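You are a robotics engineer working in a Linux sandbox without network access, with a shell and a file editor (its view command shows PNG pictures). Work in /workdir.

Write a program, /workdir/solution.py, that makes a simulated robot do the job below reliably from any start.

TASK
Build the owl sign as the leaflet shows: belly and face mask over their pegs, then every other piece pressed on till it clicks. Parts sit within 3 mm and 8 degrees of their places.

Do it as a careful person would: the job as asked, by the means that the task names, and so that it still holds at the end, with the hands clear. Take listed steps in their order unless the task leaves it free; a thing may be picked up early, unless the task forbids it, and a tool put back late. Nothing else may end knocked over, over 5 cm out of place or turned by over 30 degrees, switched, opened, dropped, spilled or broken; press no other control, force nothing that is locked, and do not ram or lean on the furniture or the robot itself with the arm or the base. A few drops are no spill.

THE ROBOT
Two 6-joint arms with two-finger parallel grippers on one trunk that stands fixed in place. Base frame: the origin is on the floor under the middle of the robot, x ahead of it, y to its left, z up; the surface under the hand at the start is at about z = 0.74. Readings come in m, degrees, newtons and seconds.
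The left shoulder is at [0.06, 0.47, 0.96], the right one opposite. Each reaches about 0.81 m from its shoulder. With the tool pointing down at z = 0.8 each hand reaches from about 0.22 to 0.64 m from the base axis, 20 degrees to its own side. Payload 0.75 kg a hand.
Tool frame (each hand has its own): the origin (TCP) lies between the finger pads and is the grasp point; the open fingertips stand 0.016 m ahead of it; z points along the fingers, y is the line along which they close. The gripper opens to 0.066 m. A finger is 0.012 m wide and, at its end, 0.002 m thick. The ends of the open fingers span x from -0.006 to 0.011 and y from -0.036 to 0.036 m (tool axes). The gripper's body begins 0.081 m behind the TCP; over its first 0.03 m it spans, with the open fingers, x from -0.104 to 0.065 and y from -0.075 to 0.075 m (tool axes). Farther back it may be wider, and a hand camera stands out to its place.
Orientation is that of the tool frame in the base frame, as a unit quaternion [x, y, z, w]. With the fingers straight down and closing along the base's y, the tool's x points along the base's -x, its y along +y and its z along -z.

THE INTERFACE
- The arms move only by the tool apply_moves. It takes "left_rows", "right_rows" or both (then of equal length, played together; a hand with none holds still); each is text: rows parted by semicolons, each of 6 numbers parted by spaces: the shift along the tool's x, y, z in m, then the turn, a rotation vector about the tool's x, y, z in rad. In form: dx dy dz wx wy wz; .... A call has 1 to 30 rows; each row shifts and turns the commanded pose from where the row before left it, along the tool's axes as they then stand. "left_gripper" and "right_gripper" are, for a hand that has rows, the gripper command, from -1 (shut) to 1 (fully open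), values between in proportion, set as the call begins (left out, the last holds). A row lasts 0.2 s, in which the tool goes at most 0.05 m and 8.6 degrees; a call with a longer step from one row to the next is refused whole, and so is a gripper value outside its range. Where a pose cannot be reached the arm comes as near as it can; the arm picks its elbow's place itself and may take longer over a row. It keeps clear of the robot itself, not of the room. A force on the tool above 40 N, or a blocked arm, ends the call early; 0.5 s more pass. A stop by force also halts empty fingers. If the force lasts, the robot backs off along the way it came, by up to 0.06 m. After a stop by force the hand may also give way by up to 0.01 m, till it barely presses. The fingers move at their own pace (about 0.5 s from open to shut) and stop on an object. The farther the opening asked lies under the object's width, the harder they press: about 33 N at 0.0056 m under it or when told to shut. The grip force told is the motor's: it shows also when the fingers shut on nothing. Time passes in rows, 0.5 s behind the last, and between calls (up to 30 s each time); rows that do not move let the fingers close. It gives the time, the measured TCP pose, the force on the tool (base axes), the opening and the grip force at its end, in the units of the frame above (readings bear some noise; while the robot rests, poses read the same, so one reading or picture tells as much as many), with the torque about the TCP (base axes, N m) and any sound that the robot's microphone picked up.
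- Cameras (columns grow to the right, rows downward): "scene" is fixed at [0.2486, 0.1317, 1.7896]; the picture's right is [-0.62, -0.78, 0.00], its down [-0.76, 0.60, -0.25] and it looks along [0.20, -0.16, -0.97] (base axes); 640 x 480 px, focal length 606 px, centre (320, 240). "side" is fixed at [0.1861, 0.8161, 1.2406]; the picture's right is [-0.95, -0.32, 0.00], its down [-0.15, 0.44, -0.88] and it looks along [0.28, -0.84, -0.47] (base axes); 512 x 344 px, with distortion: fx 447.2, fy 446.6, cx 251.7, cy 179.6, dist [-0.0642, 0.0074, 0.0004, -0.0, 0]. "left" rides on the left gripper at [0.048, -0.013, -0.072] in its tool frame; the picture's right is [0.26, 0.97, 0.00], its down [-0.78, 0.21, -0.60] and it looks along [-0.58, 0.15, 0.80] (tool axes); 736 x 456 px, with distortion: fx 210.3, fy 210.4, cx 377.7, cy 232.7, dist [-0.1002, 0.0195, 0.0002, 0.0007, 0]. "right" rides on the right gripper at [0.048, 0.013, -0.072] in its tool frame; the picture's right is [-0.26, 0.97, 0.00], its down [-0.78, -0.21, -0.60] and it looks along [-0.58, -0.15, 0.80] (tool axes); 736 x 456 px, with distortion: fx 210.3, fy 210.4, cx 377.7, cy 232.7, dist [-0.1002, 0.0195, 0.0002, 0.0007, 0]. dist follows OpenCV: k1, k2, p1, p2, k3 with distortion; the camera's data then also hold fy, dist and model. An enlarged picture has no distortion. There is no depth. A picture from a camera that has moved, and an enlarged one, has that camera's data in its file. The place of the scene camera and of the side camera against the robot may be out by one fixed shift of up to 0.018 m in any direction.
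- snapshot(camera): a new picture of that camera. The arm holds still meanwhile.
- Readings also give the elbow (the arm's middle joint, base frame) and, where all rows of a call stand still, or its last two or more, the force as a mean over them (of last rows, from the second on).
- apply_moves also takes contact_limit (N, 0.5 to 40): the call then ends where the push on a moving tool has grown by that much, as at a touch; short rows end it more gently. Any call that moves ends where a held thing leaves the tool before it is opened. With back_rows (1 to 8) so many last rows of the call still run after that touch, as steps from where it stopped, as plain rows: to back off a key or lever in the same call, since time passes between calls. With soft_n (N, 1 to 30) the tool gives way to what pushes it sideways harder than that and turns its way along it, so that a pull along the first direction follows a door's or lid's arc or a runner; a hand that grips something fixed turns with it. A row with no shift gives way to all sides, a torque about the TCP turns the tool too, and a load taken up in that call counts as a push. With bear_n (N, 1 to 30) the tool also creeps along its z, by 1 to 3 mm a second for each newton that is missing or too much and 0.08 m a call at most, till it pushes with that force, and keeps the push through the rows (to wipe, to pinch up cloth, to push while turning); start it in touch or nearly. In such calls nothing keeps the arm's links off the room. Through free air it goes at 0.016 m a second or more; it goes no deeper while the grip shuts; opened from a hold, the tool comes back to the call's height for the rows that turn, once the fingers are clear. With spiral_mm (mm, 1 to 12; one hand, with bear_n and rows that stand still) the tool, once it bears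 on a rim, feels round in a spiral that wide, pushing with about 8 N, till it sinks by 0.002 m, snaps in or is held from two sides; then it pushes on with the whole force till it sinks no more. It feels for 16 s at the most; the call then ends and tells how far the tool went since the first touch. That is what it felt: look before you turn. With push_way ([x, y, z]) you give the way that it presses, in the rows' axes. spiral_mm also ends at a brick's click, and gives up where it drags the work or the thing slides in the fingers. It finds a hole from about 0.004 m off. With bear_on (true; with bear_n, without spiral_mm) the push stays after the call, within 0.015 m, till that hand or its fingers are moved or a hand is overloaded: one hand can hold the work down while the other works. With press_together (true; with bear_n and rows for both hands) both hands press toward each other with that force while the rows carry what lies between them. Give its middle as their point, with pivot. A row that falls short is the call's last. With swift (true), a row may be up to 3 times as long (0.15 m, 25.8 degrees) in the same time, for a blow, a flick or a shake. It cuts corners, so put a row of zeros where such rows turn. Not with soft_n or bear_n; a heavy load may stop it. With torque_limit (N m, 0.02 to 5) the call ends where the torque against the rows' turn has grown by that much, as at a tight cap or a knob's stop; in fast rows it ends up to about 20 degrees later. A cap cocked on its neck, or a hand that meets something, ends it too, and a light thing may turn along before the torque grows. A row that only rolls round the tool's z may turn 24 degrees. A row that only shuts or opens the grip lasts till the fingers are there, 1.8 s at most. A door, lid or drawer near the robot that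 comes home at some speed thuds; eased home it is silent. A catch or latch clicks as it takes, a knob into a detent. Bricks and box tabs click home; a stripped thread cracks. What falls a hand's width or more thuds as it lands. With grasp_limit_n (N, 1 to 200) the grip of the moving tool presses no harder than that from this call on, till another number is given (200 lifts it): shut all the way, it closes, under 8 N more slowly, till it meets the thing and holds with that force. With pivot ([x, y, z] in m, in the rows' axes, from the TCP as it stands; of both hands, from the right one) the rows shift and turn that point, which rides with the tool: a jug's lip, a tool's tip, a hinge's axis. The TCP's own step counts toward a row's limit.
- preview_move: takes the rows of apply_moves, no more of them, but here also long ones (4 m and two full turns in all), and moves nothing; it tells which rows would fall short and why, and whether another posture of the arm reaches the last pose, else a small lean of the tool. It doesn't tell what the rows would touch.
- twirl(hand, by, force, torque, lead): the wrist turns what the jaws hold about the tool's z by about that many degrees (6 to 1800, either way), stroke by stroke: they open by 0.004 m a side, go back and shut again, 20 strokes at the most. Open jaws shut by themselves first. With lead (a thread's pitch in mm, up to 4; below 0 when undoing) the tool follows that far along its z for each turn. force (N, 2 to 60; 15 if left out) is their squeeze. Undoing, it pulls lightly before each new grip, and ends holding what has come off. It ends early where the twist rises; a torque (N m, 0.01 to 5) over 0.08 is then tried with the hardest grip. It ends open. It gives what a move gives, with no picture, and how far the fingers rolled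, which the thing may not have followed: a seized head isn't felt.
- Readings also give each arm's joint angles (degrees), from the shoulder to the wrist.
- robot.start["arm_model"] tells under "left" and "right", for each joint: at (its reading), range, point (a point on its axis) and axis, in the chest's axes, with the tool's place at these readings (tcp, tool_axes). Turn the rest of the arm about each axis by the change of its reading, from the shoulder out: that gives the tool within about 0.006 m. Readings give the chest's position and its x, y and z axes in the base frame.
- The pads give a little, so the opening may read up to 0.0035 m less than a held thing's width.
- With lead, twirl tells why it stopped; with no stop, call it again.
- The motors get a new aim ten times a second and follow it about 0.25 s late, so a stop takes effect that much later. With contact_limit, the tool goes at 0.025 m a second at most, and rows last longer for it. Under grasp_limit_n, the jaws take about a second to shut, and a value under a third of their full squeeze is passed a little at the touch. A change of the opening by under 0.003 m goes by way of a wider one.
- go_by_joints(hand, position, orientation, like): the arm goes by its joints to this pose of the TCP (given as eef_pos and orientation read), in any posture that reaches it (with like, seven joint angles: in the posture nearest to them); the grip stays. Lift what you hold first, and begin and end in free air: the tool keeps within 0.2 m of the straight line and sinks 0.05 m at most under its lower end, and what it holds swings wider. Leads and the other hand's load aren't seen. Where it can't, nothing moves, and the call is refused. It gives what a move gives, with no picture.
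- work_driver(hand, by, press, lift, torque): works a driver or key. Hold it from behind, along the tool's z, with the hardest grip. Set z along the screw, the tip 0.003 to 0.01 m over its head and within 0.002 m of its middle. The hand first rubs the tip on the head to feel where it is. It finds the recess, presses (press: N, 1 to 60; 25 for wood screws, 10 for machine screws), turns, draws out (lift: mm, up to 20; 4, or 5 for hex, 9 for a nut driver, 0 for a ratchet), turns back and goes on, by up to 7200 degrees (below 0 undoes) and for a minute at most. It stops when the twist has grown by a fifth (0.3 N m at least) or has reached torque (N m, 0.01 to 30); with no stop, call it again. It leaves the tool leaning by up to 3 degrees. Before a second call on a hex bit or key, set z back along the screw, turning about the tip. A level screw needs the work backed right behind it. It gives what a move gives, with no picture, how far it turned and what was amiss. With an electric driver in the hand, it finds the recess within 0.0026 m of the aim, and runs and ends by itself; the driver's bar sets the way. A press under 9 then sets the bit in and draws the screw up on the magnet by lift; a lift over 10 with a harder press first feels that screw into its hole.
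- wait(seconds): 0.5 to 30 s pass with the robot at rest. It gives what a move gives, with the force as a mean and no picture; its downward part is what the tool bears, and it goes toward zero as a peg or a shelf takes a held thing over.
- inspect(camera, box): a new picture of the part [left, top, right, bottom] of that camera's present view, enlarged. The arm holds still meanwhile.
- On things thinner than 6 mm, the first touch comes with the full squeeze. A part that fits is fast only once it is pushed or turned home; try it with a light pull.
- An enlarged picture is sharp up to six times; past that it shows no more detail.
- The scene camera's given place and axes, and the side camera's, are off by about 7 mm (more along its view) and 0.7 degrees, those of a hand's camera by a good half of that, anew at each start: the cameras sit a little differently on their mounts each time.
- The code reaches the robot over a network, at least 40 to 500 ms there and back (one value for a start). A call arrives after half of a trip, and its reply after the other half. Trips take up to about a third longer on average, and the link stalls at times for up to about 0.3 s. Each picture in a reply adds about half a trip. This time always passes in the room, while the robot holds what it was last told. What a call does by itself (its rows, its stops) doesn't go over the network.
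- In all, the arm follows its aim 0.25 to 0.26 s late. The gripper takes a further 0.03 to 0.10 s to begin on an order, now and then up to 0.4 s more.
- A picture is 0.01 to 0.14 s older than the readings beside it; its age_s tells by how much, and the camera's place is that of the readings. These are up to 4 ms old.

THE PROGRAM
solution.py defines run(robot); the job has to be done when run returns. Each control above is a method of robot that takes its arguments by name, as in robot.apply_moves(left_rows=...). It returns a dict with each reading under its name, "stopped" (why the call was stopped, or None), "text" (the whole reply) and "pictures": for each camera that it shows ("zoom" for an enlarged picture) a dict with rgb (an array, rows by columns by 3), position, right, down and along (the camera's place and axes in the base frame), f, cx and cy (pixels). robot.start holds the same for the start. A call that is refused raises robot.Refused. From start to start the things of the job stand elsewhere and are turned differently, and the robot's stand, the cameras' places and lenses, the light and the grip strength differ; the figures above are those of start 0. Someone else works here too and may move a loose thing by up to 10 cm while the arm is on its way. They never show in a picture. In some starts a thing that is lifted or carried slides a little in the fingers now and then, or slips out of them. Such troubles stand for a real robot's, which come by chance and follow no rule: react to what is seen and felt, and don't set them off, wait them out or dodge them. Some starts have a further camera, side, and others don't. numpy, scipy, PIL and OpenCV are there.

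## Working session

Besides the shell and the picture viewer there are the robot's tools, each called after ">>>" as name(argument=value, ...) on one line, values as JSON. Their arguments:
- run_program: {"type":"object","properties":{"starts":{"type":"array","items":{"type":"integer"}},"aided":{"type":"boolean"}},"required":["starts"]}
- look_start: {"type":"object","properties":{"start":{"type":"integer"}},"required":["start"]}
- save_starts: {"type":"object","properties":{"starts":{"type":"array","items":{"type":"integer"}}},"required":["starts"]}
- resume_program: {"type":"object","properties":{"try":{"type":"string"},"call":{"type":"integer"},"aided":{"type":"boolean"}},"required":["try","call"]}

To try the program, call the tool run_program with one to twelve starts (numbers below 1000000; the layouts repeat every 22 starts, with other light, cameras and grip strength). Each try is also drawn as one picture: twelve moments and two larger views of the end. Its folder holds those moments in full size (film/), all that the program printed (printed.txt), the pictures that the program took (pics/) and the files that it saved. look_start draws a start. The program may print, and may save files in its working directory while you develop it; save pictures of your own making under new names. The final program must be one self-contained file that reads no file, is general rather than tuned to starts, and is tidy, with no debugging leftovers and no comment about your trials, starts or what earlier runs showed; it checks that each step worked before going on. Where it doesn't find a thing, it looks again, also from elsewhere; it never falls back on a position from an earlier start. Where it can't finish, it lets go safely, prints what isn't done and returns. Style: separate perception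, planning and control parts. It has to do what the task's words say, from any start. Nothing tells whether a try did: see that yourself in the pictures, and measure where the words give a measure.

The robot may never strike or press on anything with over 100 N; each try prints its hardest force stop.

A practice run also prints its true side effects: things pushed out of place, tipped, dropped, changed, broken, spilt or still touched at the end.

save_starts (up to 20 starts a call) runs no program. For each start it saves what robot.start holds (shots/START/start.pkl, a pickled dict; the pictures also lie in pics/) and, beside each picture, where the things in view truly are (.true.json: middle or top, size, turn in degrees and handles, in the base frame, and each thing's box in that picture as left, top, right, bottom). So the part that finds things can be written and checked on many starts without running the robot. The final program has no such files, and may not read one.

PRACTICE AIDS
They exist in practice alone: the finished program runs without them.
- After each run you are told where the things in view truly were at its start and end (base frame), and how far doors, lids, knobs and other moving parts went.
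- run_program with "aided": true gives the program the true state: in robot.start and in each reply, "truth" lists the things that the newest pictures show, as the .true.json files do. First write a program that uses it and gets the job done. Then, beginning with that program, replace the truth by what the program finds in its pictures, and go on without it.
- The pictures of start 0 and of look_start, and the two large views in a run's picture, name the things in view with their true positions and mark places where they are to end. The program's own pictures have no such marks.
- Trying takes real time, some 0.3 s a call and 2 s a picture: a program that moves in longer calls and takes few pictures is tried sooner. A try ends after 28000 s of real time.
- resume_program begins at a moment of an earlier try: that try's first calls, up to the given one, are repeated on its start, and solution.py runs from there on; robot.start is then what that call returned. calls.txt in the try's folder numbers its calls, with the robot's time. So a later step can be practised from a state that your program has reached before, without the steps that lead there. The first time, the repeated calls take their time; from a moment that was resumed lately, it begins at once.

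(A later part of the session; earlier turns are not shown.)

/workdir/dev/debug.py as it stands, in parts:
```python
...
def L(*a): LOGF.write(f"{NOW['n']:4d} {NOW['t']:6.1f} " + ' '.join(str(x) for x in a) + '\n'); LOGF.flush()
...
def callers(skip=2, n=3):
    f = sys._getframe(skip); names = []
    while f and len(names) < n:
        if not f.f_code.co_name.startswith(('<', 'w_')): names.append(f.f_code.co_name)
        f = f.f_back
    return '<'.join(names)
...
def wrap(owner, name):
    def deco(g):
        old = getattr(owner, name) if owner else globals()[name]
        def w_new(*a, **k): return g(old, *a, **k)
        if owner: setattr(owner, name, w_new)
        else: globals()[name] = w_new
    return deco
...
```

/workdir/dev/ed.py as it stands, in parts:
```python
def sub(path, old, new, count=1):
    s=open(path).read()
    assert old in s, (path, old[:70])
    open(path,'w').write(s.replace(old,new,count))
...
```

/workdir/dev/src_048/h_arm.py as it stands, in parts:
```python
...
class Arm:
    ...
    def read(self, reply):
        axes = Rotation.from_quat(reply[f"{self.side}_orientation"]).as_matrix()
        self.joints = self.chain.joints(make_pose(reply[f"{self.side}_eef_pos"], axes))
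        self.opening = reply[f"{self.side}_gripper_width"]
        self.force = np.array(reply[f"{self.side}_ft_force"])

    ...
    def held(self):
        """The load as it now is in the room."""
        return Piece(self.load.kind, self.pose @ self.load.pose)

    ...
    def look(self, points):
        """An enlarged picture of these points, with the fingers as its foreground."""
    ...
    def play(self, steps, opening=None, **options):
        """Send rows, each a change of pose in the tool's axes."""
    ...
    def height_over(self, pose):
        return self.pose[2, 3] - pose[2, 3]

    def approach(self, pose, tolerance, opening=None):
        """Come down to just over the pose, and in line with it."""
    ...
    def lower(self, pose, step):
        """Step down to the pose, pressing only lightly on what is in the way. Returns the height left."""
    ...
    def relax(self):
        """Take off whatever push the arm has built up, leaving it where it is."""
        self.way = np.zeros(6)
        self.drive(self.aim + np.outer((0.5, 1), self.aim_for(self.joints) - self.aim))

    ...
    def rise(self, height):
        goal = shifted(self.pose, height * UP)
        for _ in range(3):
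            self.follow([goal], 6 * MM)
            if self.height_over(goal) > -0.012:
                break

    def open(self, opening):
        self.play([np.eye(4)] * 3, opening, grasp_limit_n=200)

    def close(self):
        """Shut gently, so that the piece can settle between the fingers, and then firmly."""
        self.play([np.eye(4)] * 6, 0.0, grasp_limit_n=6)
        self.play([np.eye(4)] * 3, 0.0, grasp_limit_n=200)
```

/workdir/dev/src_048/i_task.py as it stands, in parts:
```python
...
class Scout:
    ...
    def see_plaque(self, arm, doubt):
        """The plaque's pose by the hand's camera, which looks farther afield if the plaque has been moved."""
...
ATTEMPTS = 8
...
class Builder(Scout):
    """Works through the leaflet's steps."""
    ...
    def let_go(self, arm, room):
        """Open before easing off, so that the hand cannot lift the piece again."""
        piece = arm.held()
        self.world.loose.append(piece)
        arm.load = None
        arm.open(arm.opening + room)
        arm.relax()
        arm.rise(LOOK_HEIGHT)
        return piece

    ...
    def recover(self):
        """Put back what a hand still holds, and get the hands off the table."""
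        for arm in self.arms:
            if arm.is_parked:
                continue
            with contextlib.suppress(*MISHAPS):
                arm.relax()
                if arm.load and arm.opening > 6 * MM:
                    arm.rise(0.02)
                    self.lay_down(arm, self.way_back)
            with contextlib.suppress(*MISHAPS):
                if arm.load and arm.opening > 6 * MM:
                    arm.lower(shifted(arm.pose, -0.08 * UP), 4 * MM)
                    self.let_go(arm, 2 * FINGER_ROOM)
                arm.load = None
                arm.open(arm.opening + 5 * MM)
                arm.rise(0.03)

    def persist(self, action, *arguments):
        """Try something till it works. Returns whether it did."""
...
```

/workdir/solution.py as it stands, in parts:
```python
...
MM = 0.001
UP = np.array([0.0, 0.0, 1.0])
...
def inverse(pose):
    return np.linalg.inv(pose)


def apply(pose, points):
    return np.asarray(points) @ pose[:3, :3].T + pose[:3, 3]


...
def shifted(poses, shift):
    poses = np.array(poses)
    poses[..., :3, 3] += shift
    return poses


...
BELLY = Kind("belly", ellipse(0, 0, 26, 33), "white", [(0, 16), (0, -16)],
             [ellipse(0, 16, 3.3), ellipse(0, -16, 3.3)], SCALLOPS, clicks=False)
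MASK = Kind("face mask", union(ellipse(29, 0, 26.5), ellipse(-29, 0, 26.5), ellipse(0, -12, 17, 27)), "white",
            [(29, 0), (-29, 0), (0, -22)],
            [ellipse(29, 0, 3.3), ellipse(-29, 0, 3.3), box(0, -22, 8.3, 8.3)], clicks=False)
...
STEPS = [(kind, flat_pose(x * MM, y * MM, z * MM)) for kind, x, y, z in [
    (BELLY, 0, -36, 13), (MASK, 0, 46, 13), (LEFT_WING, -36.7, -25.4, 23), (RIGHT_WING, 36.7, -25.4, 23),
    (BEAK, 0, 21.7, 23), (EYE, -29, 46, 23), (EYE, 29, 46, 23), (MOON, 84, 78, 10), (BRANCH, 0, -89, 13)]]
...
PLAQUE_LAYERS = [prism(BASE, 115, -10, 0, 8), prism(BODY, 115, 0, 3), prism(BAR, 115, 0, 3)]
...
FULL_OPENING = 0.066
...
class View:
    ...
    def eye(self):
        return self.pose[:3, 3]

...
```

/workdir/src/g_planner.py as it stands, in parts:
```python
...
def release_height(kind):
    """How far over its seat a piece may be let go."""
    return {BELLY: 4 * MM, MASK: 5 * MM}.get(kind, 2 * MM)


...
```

View /workdir/view/a.jpg

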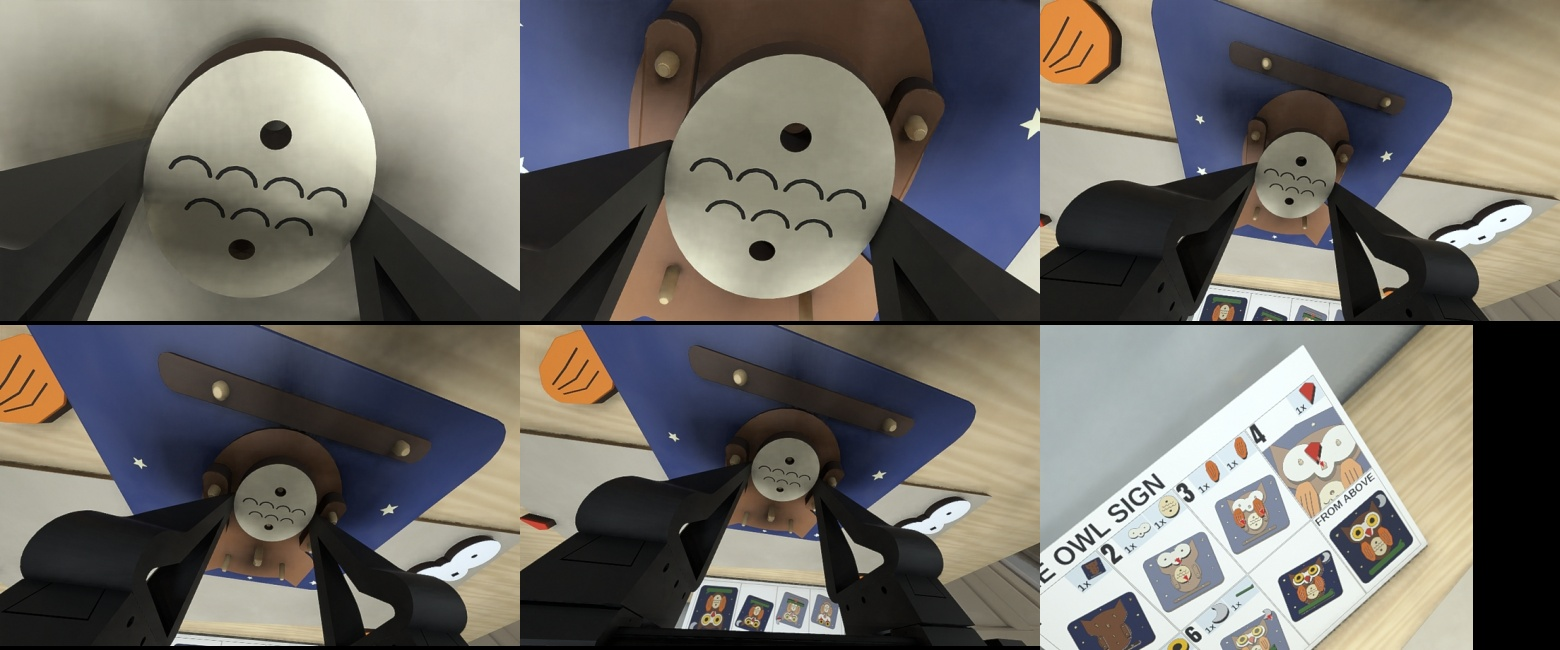

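```bash
cd /workdir && for r in $(ls runs | grep -E "^(039|042|044|046)"); do awk '/=== STEP belly/{f=1} /=== DONE belly/{f=0} f' runs/$r/out.txt | awk -v r=$r '/load belly/{t=$0; sub(/.*tip/,"",t); sub(/\].*/,"]",t)} /cr . lower<put_on/{c=$0; sub(/.*err/,"",c)} /lower put_on/{g=1} g&&/ open /{o=$0; sub(/.*moved/,"",o)} g&&/plaque see_plaque<offset/{p=$0; sub(/.*moved/,"",p); print r,"tip",t,"|",c,"| open",o,"|",p; g=0}' ; done | tr -s ' ' | sed -E 's/ [0-9.]+s$//; s/_start/ /' | cut -c1-230
```

```text
039 1100 tip [ 0.3 1.7 -6.9] | [ 1. -1.3 0.3 0. -0.1 0.1] F [-0.9 -0.2 1.8] w 50.9 | open [-0. 0.1 -0.2 -0.1 0.1 -0. ] F [0.6 0.5 4.6] w 53.4 | [-0.5 2.5 0.7 -0. -0.1 -0. ]
039 1101 tip [ 0.5 2.9 -6.2] | [-0.4 0.1 1. -0.1 0.2 0. ] F [-1.5 -3.1 1.5] w 51.8 | open [ 2.9 -2.2 2.1 -0.1 -0.3 -0.1] F [-0.4 -1.7 5.8] w 57.0 | [ 0.9 1.9 0. -0. 0. 0.1]
039 1102 tip [-0.4 1.7 -5.4] | [ 0.4 -0.1 -0.7 -0.2 -0.2 -0.2] F [-1.1 0.1 5.3] w 50.9 | open [ 0.3 0.1 0.3 0.1 0. -0.1] F [-0.8 1.8 3.7] w 53.4 | [ 0.3 -0.4 0. 0. 0. 0.3]
039 1103 tip [ 0.5 2.7 -4.6] | [-0. 0. -0.6 -0. 0.1 0.2] F [-0.5 3. 2.2] w 51.7 | open [ 1.5 -0.1 2.7 -0.2 -0.4 0.4] F [-1.3 1.5 3.5] w 56.1 | [ 0.5 0.3 0.4 -0.1 0.2 0.1]
039 1104 tip [ 0.8 1.5 -5.9] | [ 1. 0.4 0.5 0.2 -0.2 0. ] F [-2. -2.3 5. ] w 51.6 | open [ 0.1 0.5 0.6 0.2 -0. -0.1] F [-1.1 -2.1 8.2] w 54.5 | [ 0.5 0.4 -0. 0. 0. 0. ]
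039 1105 tip [-0. -0.3 -6.5] | [-0.4 0.2 -0.1 0.3 0.3 0.1] F [-2. 1.9 1. ] w 50.8 | open [ 0.1 -0.2 -0.1 0. -0.1 -0.1] F [-0.3 -0.8 6.6] w 54.7 | [-0.2 0.3 0.3 0. -0. -0.2]
039 1106 tip [-0. 0.6 -5.4] | [0.2 0.5 0.3 0.1 0.1 0. ] F [-1.3 1.2 1.8] w 52.6 | open [ 0.1 -1.9 1.8 -0.4 -0.2 -0.2] F [-2.9 2.4 4.3] w 57.9 | [ 0.4 0.5 -0.3 -0. 0. 0.6]
039 1107 tip [ 0.3 2.9 -3.4] | [-0.5 -0. 0.6 -0.3 0.2 0.1] F [-1.9 -2.4 1.4] w 51.3 | open [ 0.2 1.3 -1.1 0.1 -0.4 0.4] F [-1.5 -1.1 3. ] w 54.8 | [-0.6 -0.5 0.1 0. -0. 0. ]
039 1109 tip [-0.5 1.4 -6.3] | [-0.2 -0.3 0.2 -0.1 0.1 0.1] F [-1.2 -0.5 1.4] w 51.0 | open [ 0.3 0.1 -0.2 0.1 -0. -0. ] F [1.8 0.2 6.4] w 54.7 | [-2.2 -1.2 -0. 0. -0. -0.5]
039 1112 tip [ 0.6 1.8 -5.4] | [0.1 0.4 0.6 0.3 0.2 0.1] F [-1.5 2. 3.4] w 51.5 | open [-0.1 -0.6 0.1 -0.2 -0.1 -0.2] F [-1.8 1.5 6.7] w 54.2 | [-0. 1.1 -0.3 -0. 0.1 -0. ]
039 1118 tip [-0.6 4.6 -5.9] | [ 0.3 -1.4 2. 0.1 -0.1 -0.1] F [-6. 7.1 7.3] w 51.2 | open [ 0.6 0. 0.4 -0. -0.1 0.1] F [ 1. -2. 1.7] w 54.1 | [ 1. -0.8 -0.3 0. 0. 0.2]
039 1119 tip [ 0.3 0.3 -4.2] | [-0.5 -0.5 0.9 0.2 -0.3 -0.1] F [-3.7 3.7 5.7] w 51.3 | open [-0.1 -0.2 0.3 -0.2 0.2 0.2] F [-1.2 2.4 -0.1] w 53.8 | [-0.2 1.2 0.1 -0. 0. -0.4]
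042 1103 tip [ 0.3 2.1 -3.9] | [ 0.5 -0.1 1.1 0. -0.1 -0.2] F [-2.6 3. 5.1] w 51.4 | open [ 0.6 -0.7 0.5 -0.1 -0.1 0.1] F [-1.5 1.4 4.6] w 55.6 | [ 0. 1.1 0.2 -0. 0.1 -0.1]
042 1106 tip [ 0.3 1.2 -6. ] | [-0.1 0.1 0.8 0.1 0. -0.1] F [-2.3 2.8 2.2] w 53.1 | open [ 0.2 -0.5 1.3 0.1 -0.1 -0.2] F [-1.1 1.9 0.1] w 57.3 | [-0.4 -0.1 -0.1 -0. 0.1 0.1]
042 1108 tip [-0.3 0.2 -3.6] | [ 0.4 -0.7 1.2 -0.2 0. 0.2] F [-5.6 7.7 7.2] w 51.3 | open [ 0.7 0. 1.5 -0. -0.4 0.2] F [ 1. -2.3 0.6] w 56.2 | [ 1.2 -2.3 -0.2 0. -0. 0.5]
042 1110 tip [ 0.2 -0.5 -7.3] | [ 0.2 -0.1 -0.4 -0.1 -0.1 0. ] F [-0.5 -1.5 1. ] w 51.2 | open [-0.1 -0.1 -0.1 0.2 0. 0.1] F [-0.8 1. 5.1] w 53.2 | [ 2.2 1.8 -0.3 -0. 0. 2.1]
042 1111 tip [ 0.4 2.4 -3.3] | [-0.7 0.9 -0.3 0.2 0.4 0.4] F [-1.5 1.7 2.1] w 51.1 | open [ 0.1 -0.1 -0.3 0. -0. 0. ] F [-1.9 2.9 0.4] w 55.2 | [-0.8 1.4 -0.1 0. 0. -0.4]
042 1113 tip [ 0.8 2.9 -3.9] | [-0.5 0.5 0.4 -0. -0. -0.1] F [-2.1 -0.2 3.2] w 51.1 | open [ 0.3 -0.3 0.3 0.2 0.1 0.7] F [-5.2 2.2 4. ] w 54.6 | [-0.2 0.3 -0. -0. 0. 0.1]
042 1114 tip [ 0.7 4.2 -4.6] | [ 0.2 0.1 -0.7 0.4 0.2 -0.4] F [-0.9 0.9 5.1] w 51.2 | open [-0. -0.1 0. 0. -0. -0.1] F [-1.2 0.4 7.9] w 52.3 | [-0.6 1.2 -0. 0. -0. -0.1]
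042 1115 tip [-0.9 2.5 -5.4] | [-1.1 0.3 0.7 0.1 0.6 -0. ] F [ 0.1 -1.3 2.4] w 51.5 | open [ 1.6 0.3 0.8 0.4 -0.3 -0.3] F [-0.7 -0.3 4.3] w 55.8 | [-0.4 0. -0.3 -0. -0. -0. ]
042 1116 tip [ 0.2 0.7 -3. ] | [ 0.3 0.6 -0.1 0.2 0.2 0.1] F [-2. 3.5 0.1] w 51.1 | open [-0.2 -0.2 -0. 0. 0. -0. ] F [-1.4 1.8 0.4] w 55.0 | [-0.1 0.2 0.3 -0. -0. -0.1]
042 1117 tip [ 0.4 0.5 -5.4] | [-0.2 0.7 -1. 0.1 0.1 0.1] F [ 1.9 -2.1 0.9] w 51.6 | open [-0.1 0.1 -0.1 0.2 -0. 0. ] F [-1.8 1.5 1.5] w 53.0 | [-0.9 1.3 0.2 -0. 0. 0.8]
042 1120 tip [-0. -0.5 -6.1] | [ 0.1 0.2 0.2 0.4 0.3 -0.2] F [-2.3 2.7 0.5] w 51.0 | open [ 0. -1.2 -0.6 -0.1 -0.2 0.1] F [-3.4 3.7 0.2] w 55.1 | [ 0.3 -0.3 0. -0. -0. 0. ]
042 1121 tip [-0.6 3.1 -4. ] | [-0.5 0.6 0.8 0.2 0.2 -0.1] F [-2.1 4.8 0.3] w 51.5 | open [ 1. -0.7 0.5 -0.4 -0.3 0.1] F [-1.6 4.1 0.6] w 56.0 | [ 0.3 -0.6 0.3 -0. 0. 0.1]
044 1108 tip [-0.4 0.9 -4.3] | [-0. -0.2 0.7 0. -0.1 0. ] F [-3.6 5. 4. ] w 51.1 | open [ 0.2 0.1 0.2 0.2 -0.1 -0.3] F [ 2.1 -1.7 -0.7] w 53.8 | [ 0.1 -0.9 -0.3 0. 0. 0.3]
044 1116 tip [ 0.4 2.6 -5.1] | [ 0.3 -0.1 -1.3 -0.1 -0.1 0.1] F [-1. 0.8 2.8] w 51.3 | open [ 0.1 -0.1 0.2 0.1 -0. -0.1] F [-2.4 3.2 5.9] w 52.2 | [-3.3 2.5 0.1 -0. 0. 0.2]
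044 1117 tip [ 0.6 1.5 -5.8] | [-0.4 0.4 -0.7 0.3 0.2 0.1] F [-3.2 2.7 0.4] w 51.5 | open [ 0.3 -0.5 -0.5 -0.1 -0.1 -0.1] F [-1. 2. 6.6] w 52.6 | [-0.5 4.6 0.1 -0. -0. -0.9]
044 1120 tip [-0. -0.8 -6.4] | [ 0.5 0.1 -1.6 -0.3 -0.2 0.3] F [ 0.2 -1.1 2.2] w 51.1 | open [-0. -0.2 0.3 0.3 0.3 -0.1] F [-3.4 4.3 1.4] w 54.2 | [-0.4 0.2 -0.2 0. -0. -0.2]
046 1103 tip [ 0.1 1.3 -4.8] | [ 0.5 0. 0.5 0.3 0.1 -0. ] F [-3.5 5.9 4. ] w 51.5 | open [ 0.4 -0.1 0.9 -0.3 -0.1 0.1] F [-2.1 2. 5.1] w 55.3 | [-0.2 1. 0. -0. 0.1 -0. ]
046 1106 tip [ 0.5 3.9 -4.6] | [-0. -1.4 -0.3 -0.5 0.2 -0.2] F [-0.8 -2.5 1.7] w 51.7 | open [ 0.6 1.2 0.6 0.5 -0.1 0. ] F [-3.1 -4.3 8.1] w 55.5 | [ 0.4 0.4 0.1 0. -0. -0. ]
046 1110 tip [ 0.4 -1.1 -5.2] | [0.5 0.4 0.5 0.1 0. 0.1] F [ 0.2 -0.3 2.2] w 51.3 | open [ 0.7 -1.2 2.6 -0.4 -0.4 -0.2] F [-0.7 -0.6 5.9] w 56.8 | [-1.7 -0.7 -0. -0. 0. -0.9]
046 1114 tip [ 0.4 2.2 -6.1] | [-0.1 0.1 0.6 0.2 0.2 -0.1] F [-2.3 3.2 3. ] w 51.3 | open [-0. -0.4 0. -0.1 0. -0. ] F [-3.9 6.3 3.6] w 53.0 | [-5.1 2.5 -0.2 -0. 0. 0. ]
```

```bash
cd /workdir && python3 - <<'E'
exec(open('dev/ed.py').read())
sub('src/h_arm.py','''    def close(self):''','''    def release(self, room):
        """Open by this much, and only then ease off, so that the hand cannot lift its load again.

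        Fingers that open against things on both sides could lift those. They are slackened and drawn out, and if they
        are still wedged then, what hangs on them is set down again.
        """
        start, gripped = self.pose, self.opening
        wanted = min(gripped + room, FULL_OPENING)
        self.open(wanted)
        for least in (1.8 * MM, 1.0 * MM, 0.3 * MM):
            if self.opening > wanted - 1.2 * MM:
                break
            self.lower(start, 4 * MM)
            self.open(max(self.opening - MM, gripped + least))
            self.relax()
            self.rise(15 * MM)
            self.open(wanted)
        self.relax()

    def close(self):''')
p='src/i_task.py'
sub(p,'''        """Open before easing off, so that the hand cannot lift the piece again."""
        piece = arm.held()
''','''        piece = arm.held()
''')
sub(p,'''        arm.open(arm.opening + room)
        arm.relax()
''','''        arm.release(room)
''')
sub(p,'''                arm.open(arm.opening + 5 * MM)
''','''                arm.release(5 * MM)
''')
sub('src/g_planner.py','''    return {BELLY: 4 * MM, MASK: 5 * MM}.get(kind, 2 * MM)''','''    return 2 * MM if kind.clicks else 5 * MM''')
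E
cat > dev/exp20.py <<'E'
# belly only; then the fingers are wedged between the pads on purpose and freed in different ways
KEEP = {}
@wrap(Arm, 'release')
def w_release(old, arm, room):
    if 'put_on' in callers(): KEEP.update(arm=arm, pose=arm.pose, w=arm.opening)
    return old(arm, room)
def plaque_truth(b, arm):
    arm.look(apply(b.world.plaque, PLAQUE_LAYERS[0][1]))
    t = [t for t in NOW['truth'] if t['name'] == 'owl plaque']
    return f"plaque {np.array(t[0]['centre'])*1e3} t{t[0]['tilt']} " + ' '.join(f"belly z {t['centre'][2]*1e3:.0f}" for t in NOW['truth'] if t['name'] == 'owl belly') if t else 'unseen'
def w_build(self):
    self.persist(self.overview)
    for arm in self.arms: self.persist(self.calibrate, arm)
    if not self.persist(self.mount, *STEPS[0]): return STEPS
    arm, w = KEEP['arm'], KEEP['w']; rel = inverse(self.world.plaque) @ KEEP['pose']; self.world.done.append(STEPS[0])
    for variant in ('new', 'limit', 'new', 'old'):
        self.world.plaque = self.see_plaque(arm, 4 * MM); goal = self.world.plaque @ rel
        arm.open(w + 1.5 * MM); arm.approach(shifted(goal, 8 * MM * UP), MM)
        left = arm.lower(shifted(goal, -4 * MM * UP), 2.5 * MM); start = arm.pose
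        L('>>>', variant, f'deeper by {4 - left*1e3:.1f} w {arm.opening*1e3:.1f} gripped {w*1e3:.1f}')
        if variant == 'new':
            arm.opening = w; n = NOW['n']; arm.release(5 * MM); L('>>> calls', NOW['n'] - n)
        else:
            arm.play([np.eye(4)] * 3, w + 5 * MM, grasp_limit_n=1.5 if variant == 'limit' else 200); L('>>> opened', f'{arm.opening*1e3:.1f}')
            arm.relax(); arm.rise(15 * MM)
        L('>>>', f'w {arm.opening*1e3:.1f} up {arm.height_over(start)*1e3:.0f}', plaque_truth(self, arm))
        if variant != 'new':
            arm.open(w + 5 * MM)
            if arm.opening < w + 3.8 * MM:
                L('>>> HANGS'); arm.lower(start, 4 * MM); arm.opening = w; n = NOW['n']; arm.release(5 * MM)
                L('>>> freed in', NOW['n'] - n, f'w {arm.opening*1e3:.1f}', plaque_truth(self, arm))
        arm.rise(0.03)
    return []
Builder.build = w_build; ATTEMPTS = 3
E
awk 'length>120' src/*.py; dev/build.sh dev/debug.py dev/exp20.py
```

```text
2411 solution.py
```

>>> run_program(starts=[2222,1114,1117,1116], aided=true)

```text
start 2222: the program ran to its end; ended at 244 s after 152 calls; force stops 0; side effects: none; picture: runs/049_start2222/film.png
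truly, at the start (base frame, m): owl plaque middle [0.371, 0.017, 0.764], turned -93.0 degrees; owl belly middle [0.545, 0.197, 0.754], turned 134.0 degrees; owl face mask middle [0.401, 0.286, 0.754], turned 154.0 degrees; owl branch middle [0.543, -0.17, 0.754], turned -11.0 degrees; owl right wing middle [0.3, -0.156, 0.745], turned 35.0 degrees; owl left wing middle [0.643, 0.329, 0.745], turned 171.0 degrees; owl beak middle [0.507, -0.317, 0.754], turned -47.0 degrees; owl eye middle [0.381, -0.287, 0.754], turned 115.0 degrees; owl eye middle [0.52, -0.246, 0.754], turned 80.0 degrees; owl moon middle [0.521, 0.33, 0.754], turned 85.0 degrees; beige work board middle [0.487, 0.016, 0.744], turned -87.0 degrees
truly, at the end (base frame, m): owl plaque middle [0.37, 0.016, 0.764], turned -93.0 degrees; owl belly middle [0.334, 0.017, 0.767], turned -94.0 degrees; owl face mask middle [0.401, 0.286, 0.754], turned 154.0 degrees; owl branch middle [0.543, -0.17, 0.754], turned -11.0 degrees; owl right wing middle [0.3, -0.156, 0.745], turned 35.0 degrees; owl left wing middle [0.643, 0.329, 0.745], turned 171.0 degrees; owl beak middle [0.507, -0.317, 0.754], turned -47.0 degrees; owl eye middle [0.381, -0.287, 0.754], turned 115.0 degrees; owl eye middle [0.52, -0.247, 0.754], turned 80.0 degrees; owl moon middle [0.521, 0.33, 0.754], turned 85.0 degrees
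The owl sign is built.

start 1114: the program ran to its end; ended at 341 s after 186 calls; force stops 0; side effects: none; picture: runs/049_start1114/film.png
truly, at the start (base frame, m): owl plaque middle [0.488, 0.025, 0.764], turned -90.0 degrees; owl belly middle [0.5, 0.411, 0.745], turned 20.0 degrees; owl face mask middle [0.581, 0.289, 0.754], turned 77.0 degrees; owl branch middle [0.539, -0.21, 0.754], turned 28.0 degrees; owl right wing middle [0.298, -0.025, 0.745], turned -180.0 degrees; owl left wing middle [0.395, 0.255, 0.754], turned -64.0 degrees; owl beak middle [0.449, -0.358, 0.745], turned -85.0 degrees; owl eye middle [0.682, -0.18, 0.745], turned 7.0 degrees; owl eye middle [0.378, -0.29, 0.754], turned -40.0 degrees; owl moon middle [0.637, 0.138, 0.751], turned 58.0 degrees; beige work board middle [0.493, 0.025, 0.744], turned -90.0 degrees
truly, at the end (base frame, m): owl plaque middle [0.485, 0.029, 0.764], turned -90.0 degrees; owl belly middle [0.449, 0.029, 0.767], turned -90.0 degrees; owl face mask middle [0.581, 0.288, 0.754], turned 77.0 degrees; owl branch middle [0.54, -0.21, 0.754], turned 28.0 degrees; owl right wing middle [0.298, -0.025, 0.745], turned -180.0 degrees; owl left wing middle [0.396, 0.255, 0.754], turned -64.0 degrees; owl beak middle [0.449, -0.358, 0.745], turned -85.0 degrees; owl eye middle [0.682, -0.18, 0.745], turned 7.0 degrees; owl eye middle [0.378, -0.29, 0.754], turned -40.0 degrees; owl moon middle [0.637, 0.138, 0.751], turned 58.0 degrees
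The owl sign is built.

start 1117: the program ran to its end; ended at 292 s after 176 calls; force stops 0; side effects: none; picture: runs/049_start1117/film.png
truly, at the start (base frame, m): owl plaque middle [0.416, -0.009, 0.764], turned 170.0 degrees; owl belly middle [0.61, 0.002, 0.754], turned 32.0 degrees; owl face mask middle [0.609, 0.139, 0.754], turned 77.0 degrees; owl branch middle [0.539, -0.313, 0.754], turned 83.0 degrees; owl right wing middle [0.287, -0.295, 0.745], turned 10.0 degrees; owl left wing middle [0.393, 0.239, 0.754], turned 109.0 degrees; owl beak middle [0.343, -0.317, 0.752], turned 169.0 degrees; owl eye middle [0.443, -0.169, 0.754], turned -83.0 degrees; owl eye middle [0.586, -0.164, 0.754], turned -31.0 degrees; owl moon middle [0.481, 0.319, 0.754], turned -70.0 degrees; beige work board middle [0.494, 0.002, 0.744], turned -92.0 degrees
truly, at the end (base frame, m): owl plaque middle [0.417, -0.01, 0.764], turned 170.0 degrees; owl belly middle [0.423, 0.025, 0.767], turned 170.0 degrees; owl face mask middle [0.609, 0.138, 0.754], turned 77.0 degrees; owl branch middle [0.539, -0.313, 0.754], turned 83.0 degrees; owl right wing middle [0.287, -0.295, 0.745], turned 10.0 degrees; owl left wing middle [0.393, 0.239, 0.754], turned 109.0 degrees; owl beak middle [0.342, -0.317, 0.751], turned 170.0 degrees; owl eye middle [0.443, -0.17, 0.754], turned -83.0 degrees; owl eye middle [0.586, -0.164, 0.754], turned -31.0 degrees; owl moon middle [0.481, 0.319, 0.754], turned -70.0 degrees
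The owl sign is built.

start 1116: the program ran to its end; ended at 255 s after 164 calls; force stops 0; side effects: none; picture: runs/049_start1116/film.png
truly, at the start (base frame, m): owl plaque middle [0.488, 0.025, 0.764], turned -90.0 degrees; owl belly middle [0.456, 0.19, 0.754], turned -157.0 degrees; owl face mask middle [0.341, 0.182, 0.752], turned -179.0 degrees; owl branch middle [0.565, -0.269, 0.754], turned 153.0 degrees; owl right wing middle [0.291, 0.032, 0.745], turned -132.0 degrees; owl left wing middle [0.439, 0.36, 0.754], turned -27.0 degrees; owl beak middle [0.563, -0.153, 0.754], turned 149.0 degrees; owl eye middle [0.272, -0.093, 0.745], turned 34.0 degrees; owl eye middle [0.364, -0.271, 0.754], turned -3.0 degrees; owl moon middle [0.665, 0.148, 0.745], turned 10.0 degrees; beige work board middle [0.493, 0.025, 0.744], turned -90.0 degrees
truly, at the end (base frame, m): owl plaque middle [0.483, 0.03, 0.764], turned -93.0 degrees; owl belly middle [0.447, 0.032, 0.767], turned -93.0 degrees; owl face mask middle [0.342, 0.182, 0.752], turned -179.0 degrees; owl branch middle [0.565, -0.269, 0.754], turned 153.0 degrees; owl right wing middle [0.291, 0.032, 0.745], turned -132.0 degrees; owl left wing middle [0.44, 0.36, 0.754], turned -27.0 degrees; owl beak middle [0.563, -0.153, 0.754], turned 149.0 degrees; owl eye middle [0.272, -0.093, 0.745], turned 34.0 degrees; owl eye middle [0.364, -0.271, 0.754], turned -3.0 degrees; owl moon middle [0.665, 0.148, 0.745], turned 10.0 degrees
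The owl sign is built.
```

```bash
cd /workdir; for s in 2222 1114 1117 1116; do echo "== $s"; grep -E ">>>|lower put_on|plaque see_plaque<offset|CRASH|Error" runs/049_start$s/out.txt | cut -c13-130; awk '/lower put_on/{f=1} /see_plaque<offset/{f=0} f' runs/049_start$s/out.txt | grep " open " | sed 's/.* w /   open w /' | tr '\n' ' '; echo; done
```

```text
== 2222
lower put_on left -0.1
plaque see_plaque<offset<seat sup 1.00 n 667 e 0.21 moved [-0.6  2.2 -0.   0.  -0.  -0.1] 0.1s
>>> new deeper by -1.7 w 52.0 gripped 50.7
>>> calls 2
>>> w 55.1 up -2 plaque [370.  17. 765.] t1 belly z 767
>>> limit deeper by -0.8 w 51.7 gripped 50.7
>>> opened 55.6
>>> w 55.7 up 14 plaque [370.  18. 764.] t0 belly z 767
>>> new deeper by -1.3 w 51.7 gripped 50.7
>>> calls 2
>>> w 55.2 up -2 plaque [370.  15. 764.] t0 belly z 767
>>> old deeper by -1.5 w 52.0 gripped 50.7
>>> opened 56.2
>>> w 56.0 up 13 plaque [370.  16. 764.] t0 belly z 767
   open w 55.0 
== 1114
lower put_on left 2.8
lower put_on left 0.2
plaque see_plaque<offset<seat sup 0.96 n 657 e 0.15 moved [-0.8  1.2  0.  -0.   0.   0.1] 0.1s
>>> new deeper by 1.9 w 52.2 gripped 51.4
>>> calls 6
>>> w 57.0 up 11 plaque [485.  29. 764.] t0 belly z 767
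>>> limit deeper by -2.8 w 52.3 gripped 51.4
>>> opened 56.0
>>> w 56.2 up 9 plaque [486.  29. 764.] t0 belly z 767
>>> new deeper by -1.8 w 53.1 gripped 51.4
>>> calls 6
>>> w 56.4 up 10 plaque [485.  29. 764.] t0 belly z 767
>>> old deeper by -2.1 w 52.4 gripped 51.4
>>> opened 55.2
>>> w 56.3 up 10 plaque [485.  29. 764.] t0 belly z 767
   open w 55.4 
== 1117
lower put_on left 0.2
plaque see_plaque<offset<seat sup 0.98 n 471 e 0.13 moved [ 0.6 -0.9  0.4 -0.  -0.  -0. ] 0.1s
>>> new deeper by 0.1 w 53.1 gripped 51.8
>>> calls 6
>>> w 56.9 up 13 plaque [417. -11. 764.] t0 belly z 767
>>> limit deeper by -0.2 w 53.0 gripped 51.8
>>> opened 53.9
>>> w 57.2 up 10 plaque [417. -11. 764.] t0 belly z 767
>>> new deeper by 0.7 w 52.9 gripped 51.8
>>> calls 6
>>> w 57.2 up 10 plaque [416. -10. 764.] t0 belly z 767
>>> old deeper by -2.9 w 53.2 gripped 51.8
>>> opened 56.0
>>> w 57.3 up 11 plaque [417. -10. 764.] t0 belly z 767
   open w 54.8    open w 54.2    open w 56.5 
== 1116
lower put_on left 1.0
plaque see_plaque<offset<seat sup 0.98 n 450 e 0.13 moved [-0.3  0.6  0.  -0.   0.  -0.2] 0.1s
>>> new deeper by -2.9 w 52.2 gripped 51.2
>>> calls 2
>>> w 56.5 up -0 plaque [488.  26. 764.] t0 belly z 767
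>>> limit deeper by 1.9 w 52.3 gripped 51.2
>>> opened 52.6
>>> w 53.3 up 4 plaque [486.  28. 767.] t1 belly z 771
>>> HANGS
>>> freed in 2 w 56.5 plaque [485.  28. 764.] t0 belly z 767
>>> new deeper by 1.7 w 52.4 gripped 51.2
>>> calls 6
>>> w 56.5 up 14 plaque [485.  29. 764.] t0 belly z 767
>>> old deeper by 2.1 w 52.4 gripped 51.2
>>> opened 52.8
>>> w 56.3 up 11 plaque [483.  30. 764.] t0 belly z 767
   open w 55.1 
```

```bash
cd /workdir && cat dev/build.sh && dev/build.sh && awk 'length>120' solution.py | wc -l && python3 -B -c "import solution" && wc -l solution.py && cp -r src dev/src_050 && diff -r dev/src_048 src; grep -n "debug\|exp20\|open(" solution.py
```

```text
#!/bin/bash
# build.sh [extra files...] : solution.py = src + extras
cd /workdir; cat src/*.py "$@" > solution.py; python3 -c "import ast;ast.parse(open('solution.py').read())" && wc -l solution.py
2245 solution.py
0
2245 solution.py
diff -r dev/src_048/g_planner.py src/g_planner.py
84c84
<     return {BELLY: 4 * MM, MASK: 5 * MM}.get(kind, 2 * MM)
---
>     return 2 * MM if kind.clicks else 5 * MM
diff -r dev/src_048/h_arm.py src/h_arm.py
154a155,173
>     def release(self, room):
>         """Open by this much, and only then ease off, so that the hand cannot lift its load again.
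> 
>         Fingers that open against things on both sides could lift those. They are slackened and drawn out, and if they
>         are still wedged then, what hangs on them is set down again.
>         """
>         start, gripped = self.pose, self.opening
>         wanted = min(gripped + room, FULL_OPENING)
>         self.open(wanted)
>         for least in (1.8 * MM, 1.0 * MM, 0.3 * MM):
>             if self.opening > wanted - 1.2 * MM:
>                 break
>             self.lower(start, 4 * MM)
>             self.open(max(self.opening - MM, gripped + least))
>             self.relax()
>             self.rise(15 * MM)
>             self.open(wanted)
>         self.relax()
> 
diff -r dev/src_048/i_task.py src/i_task.py
265d264
<         """Open before easing off, so that the hand cannot lift the piece again."""
269,270c268
<         arm.open(arm.opening + room)
<         arm.relax()
---
>         arm.release(room)
418c416
<                 arm.open(arm.opening + 5 * MM)
---
>                 arm.release(5 * MM)
1771:    def open(self, opening):
1782:        self.open(wanted)
1787:            self.open(max(self.opening - MM, gripped + least))
1790:            self.open(wanted)
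2151:        arm.open(FULL_OPENING)
```

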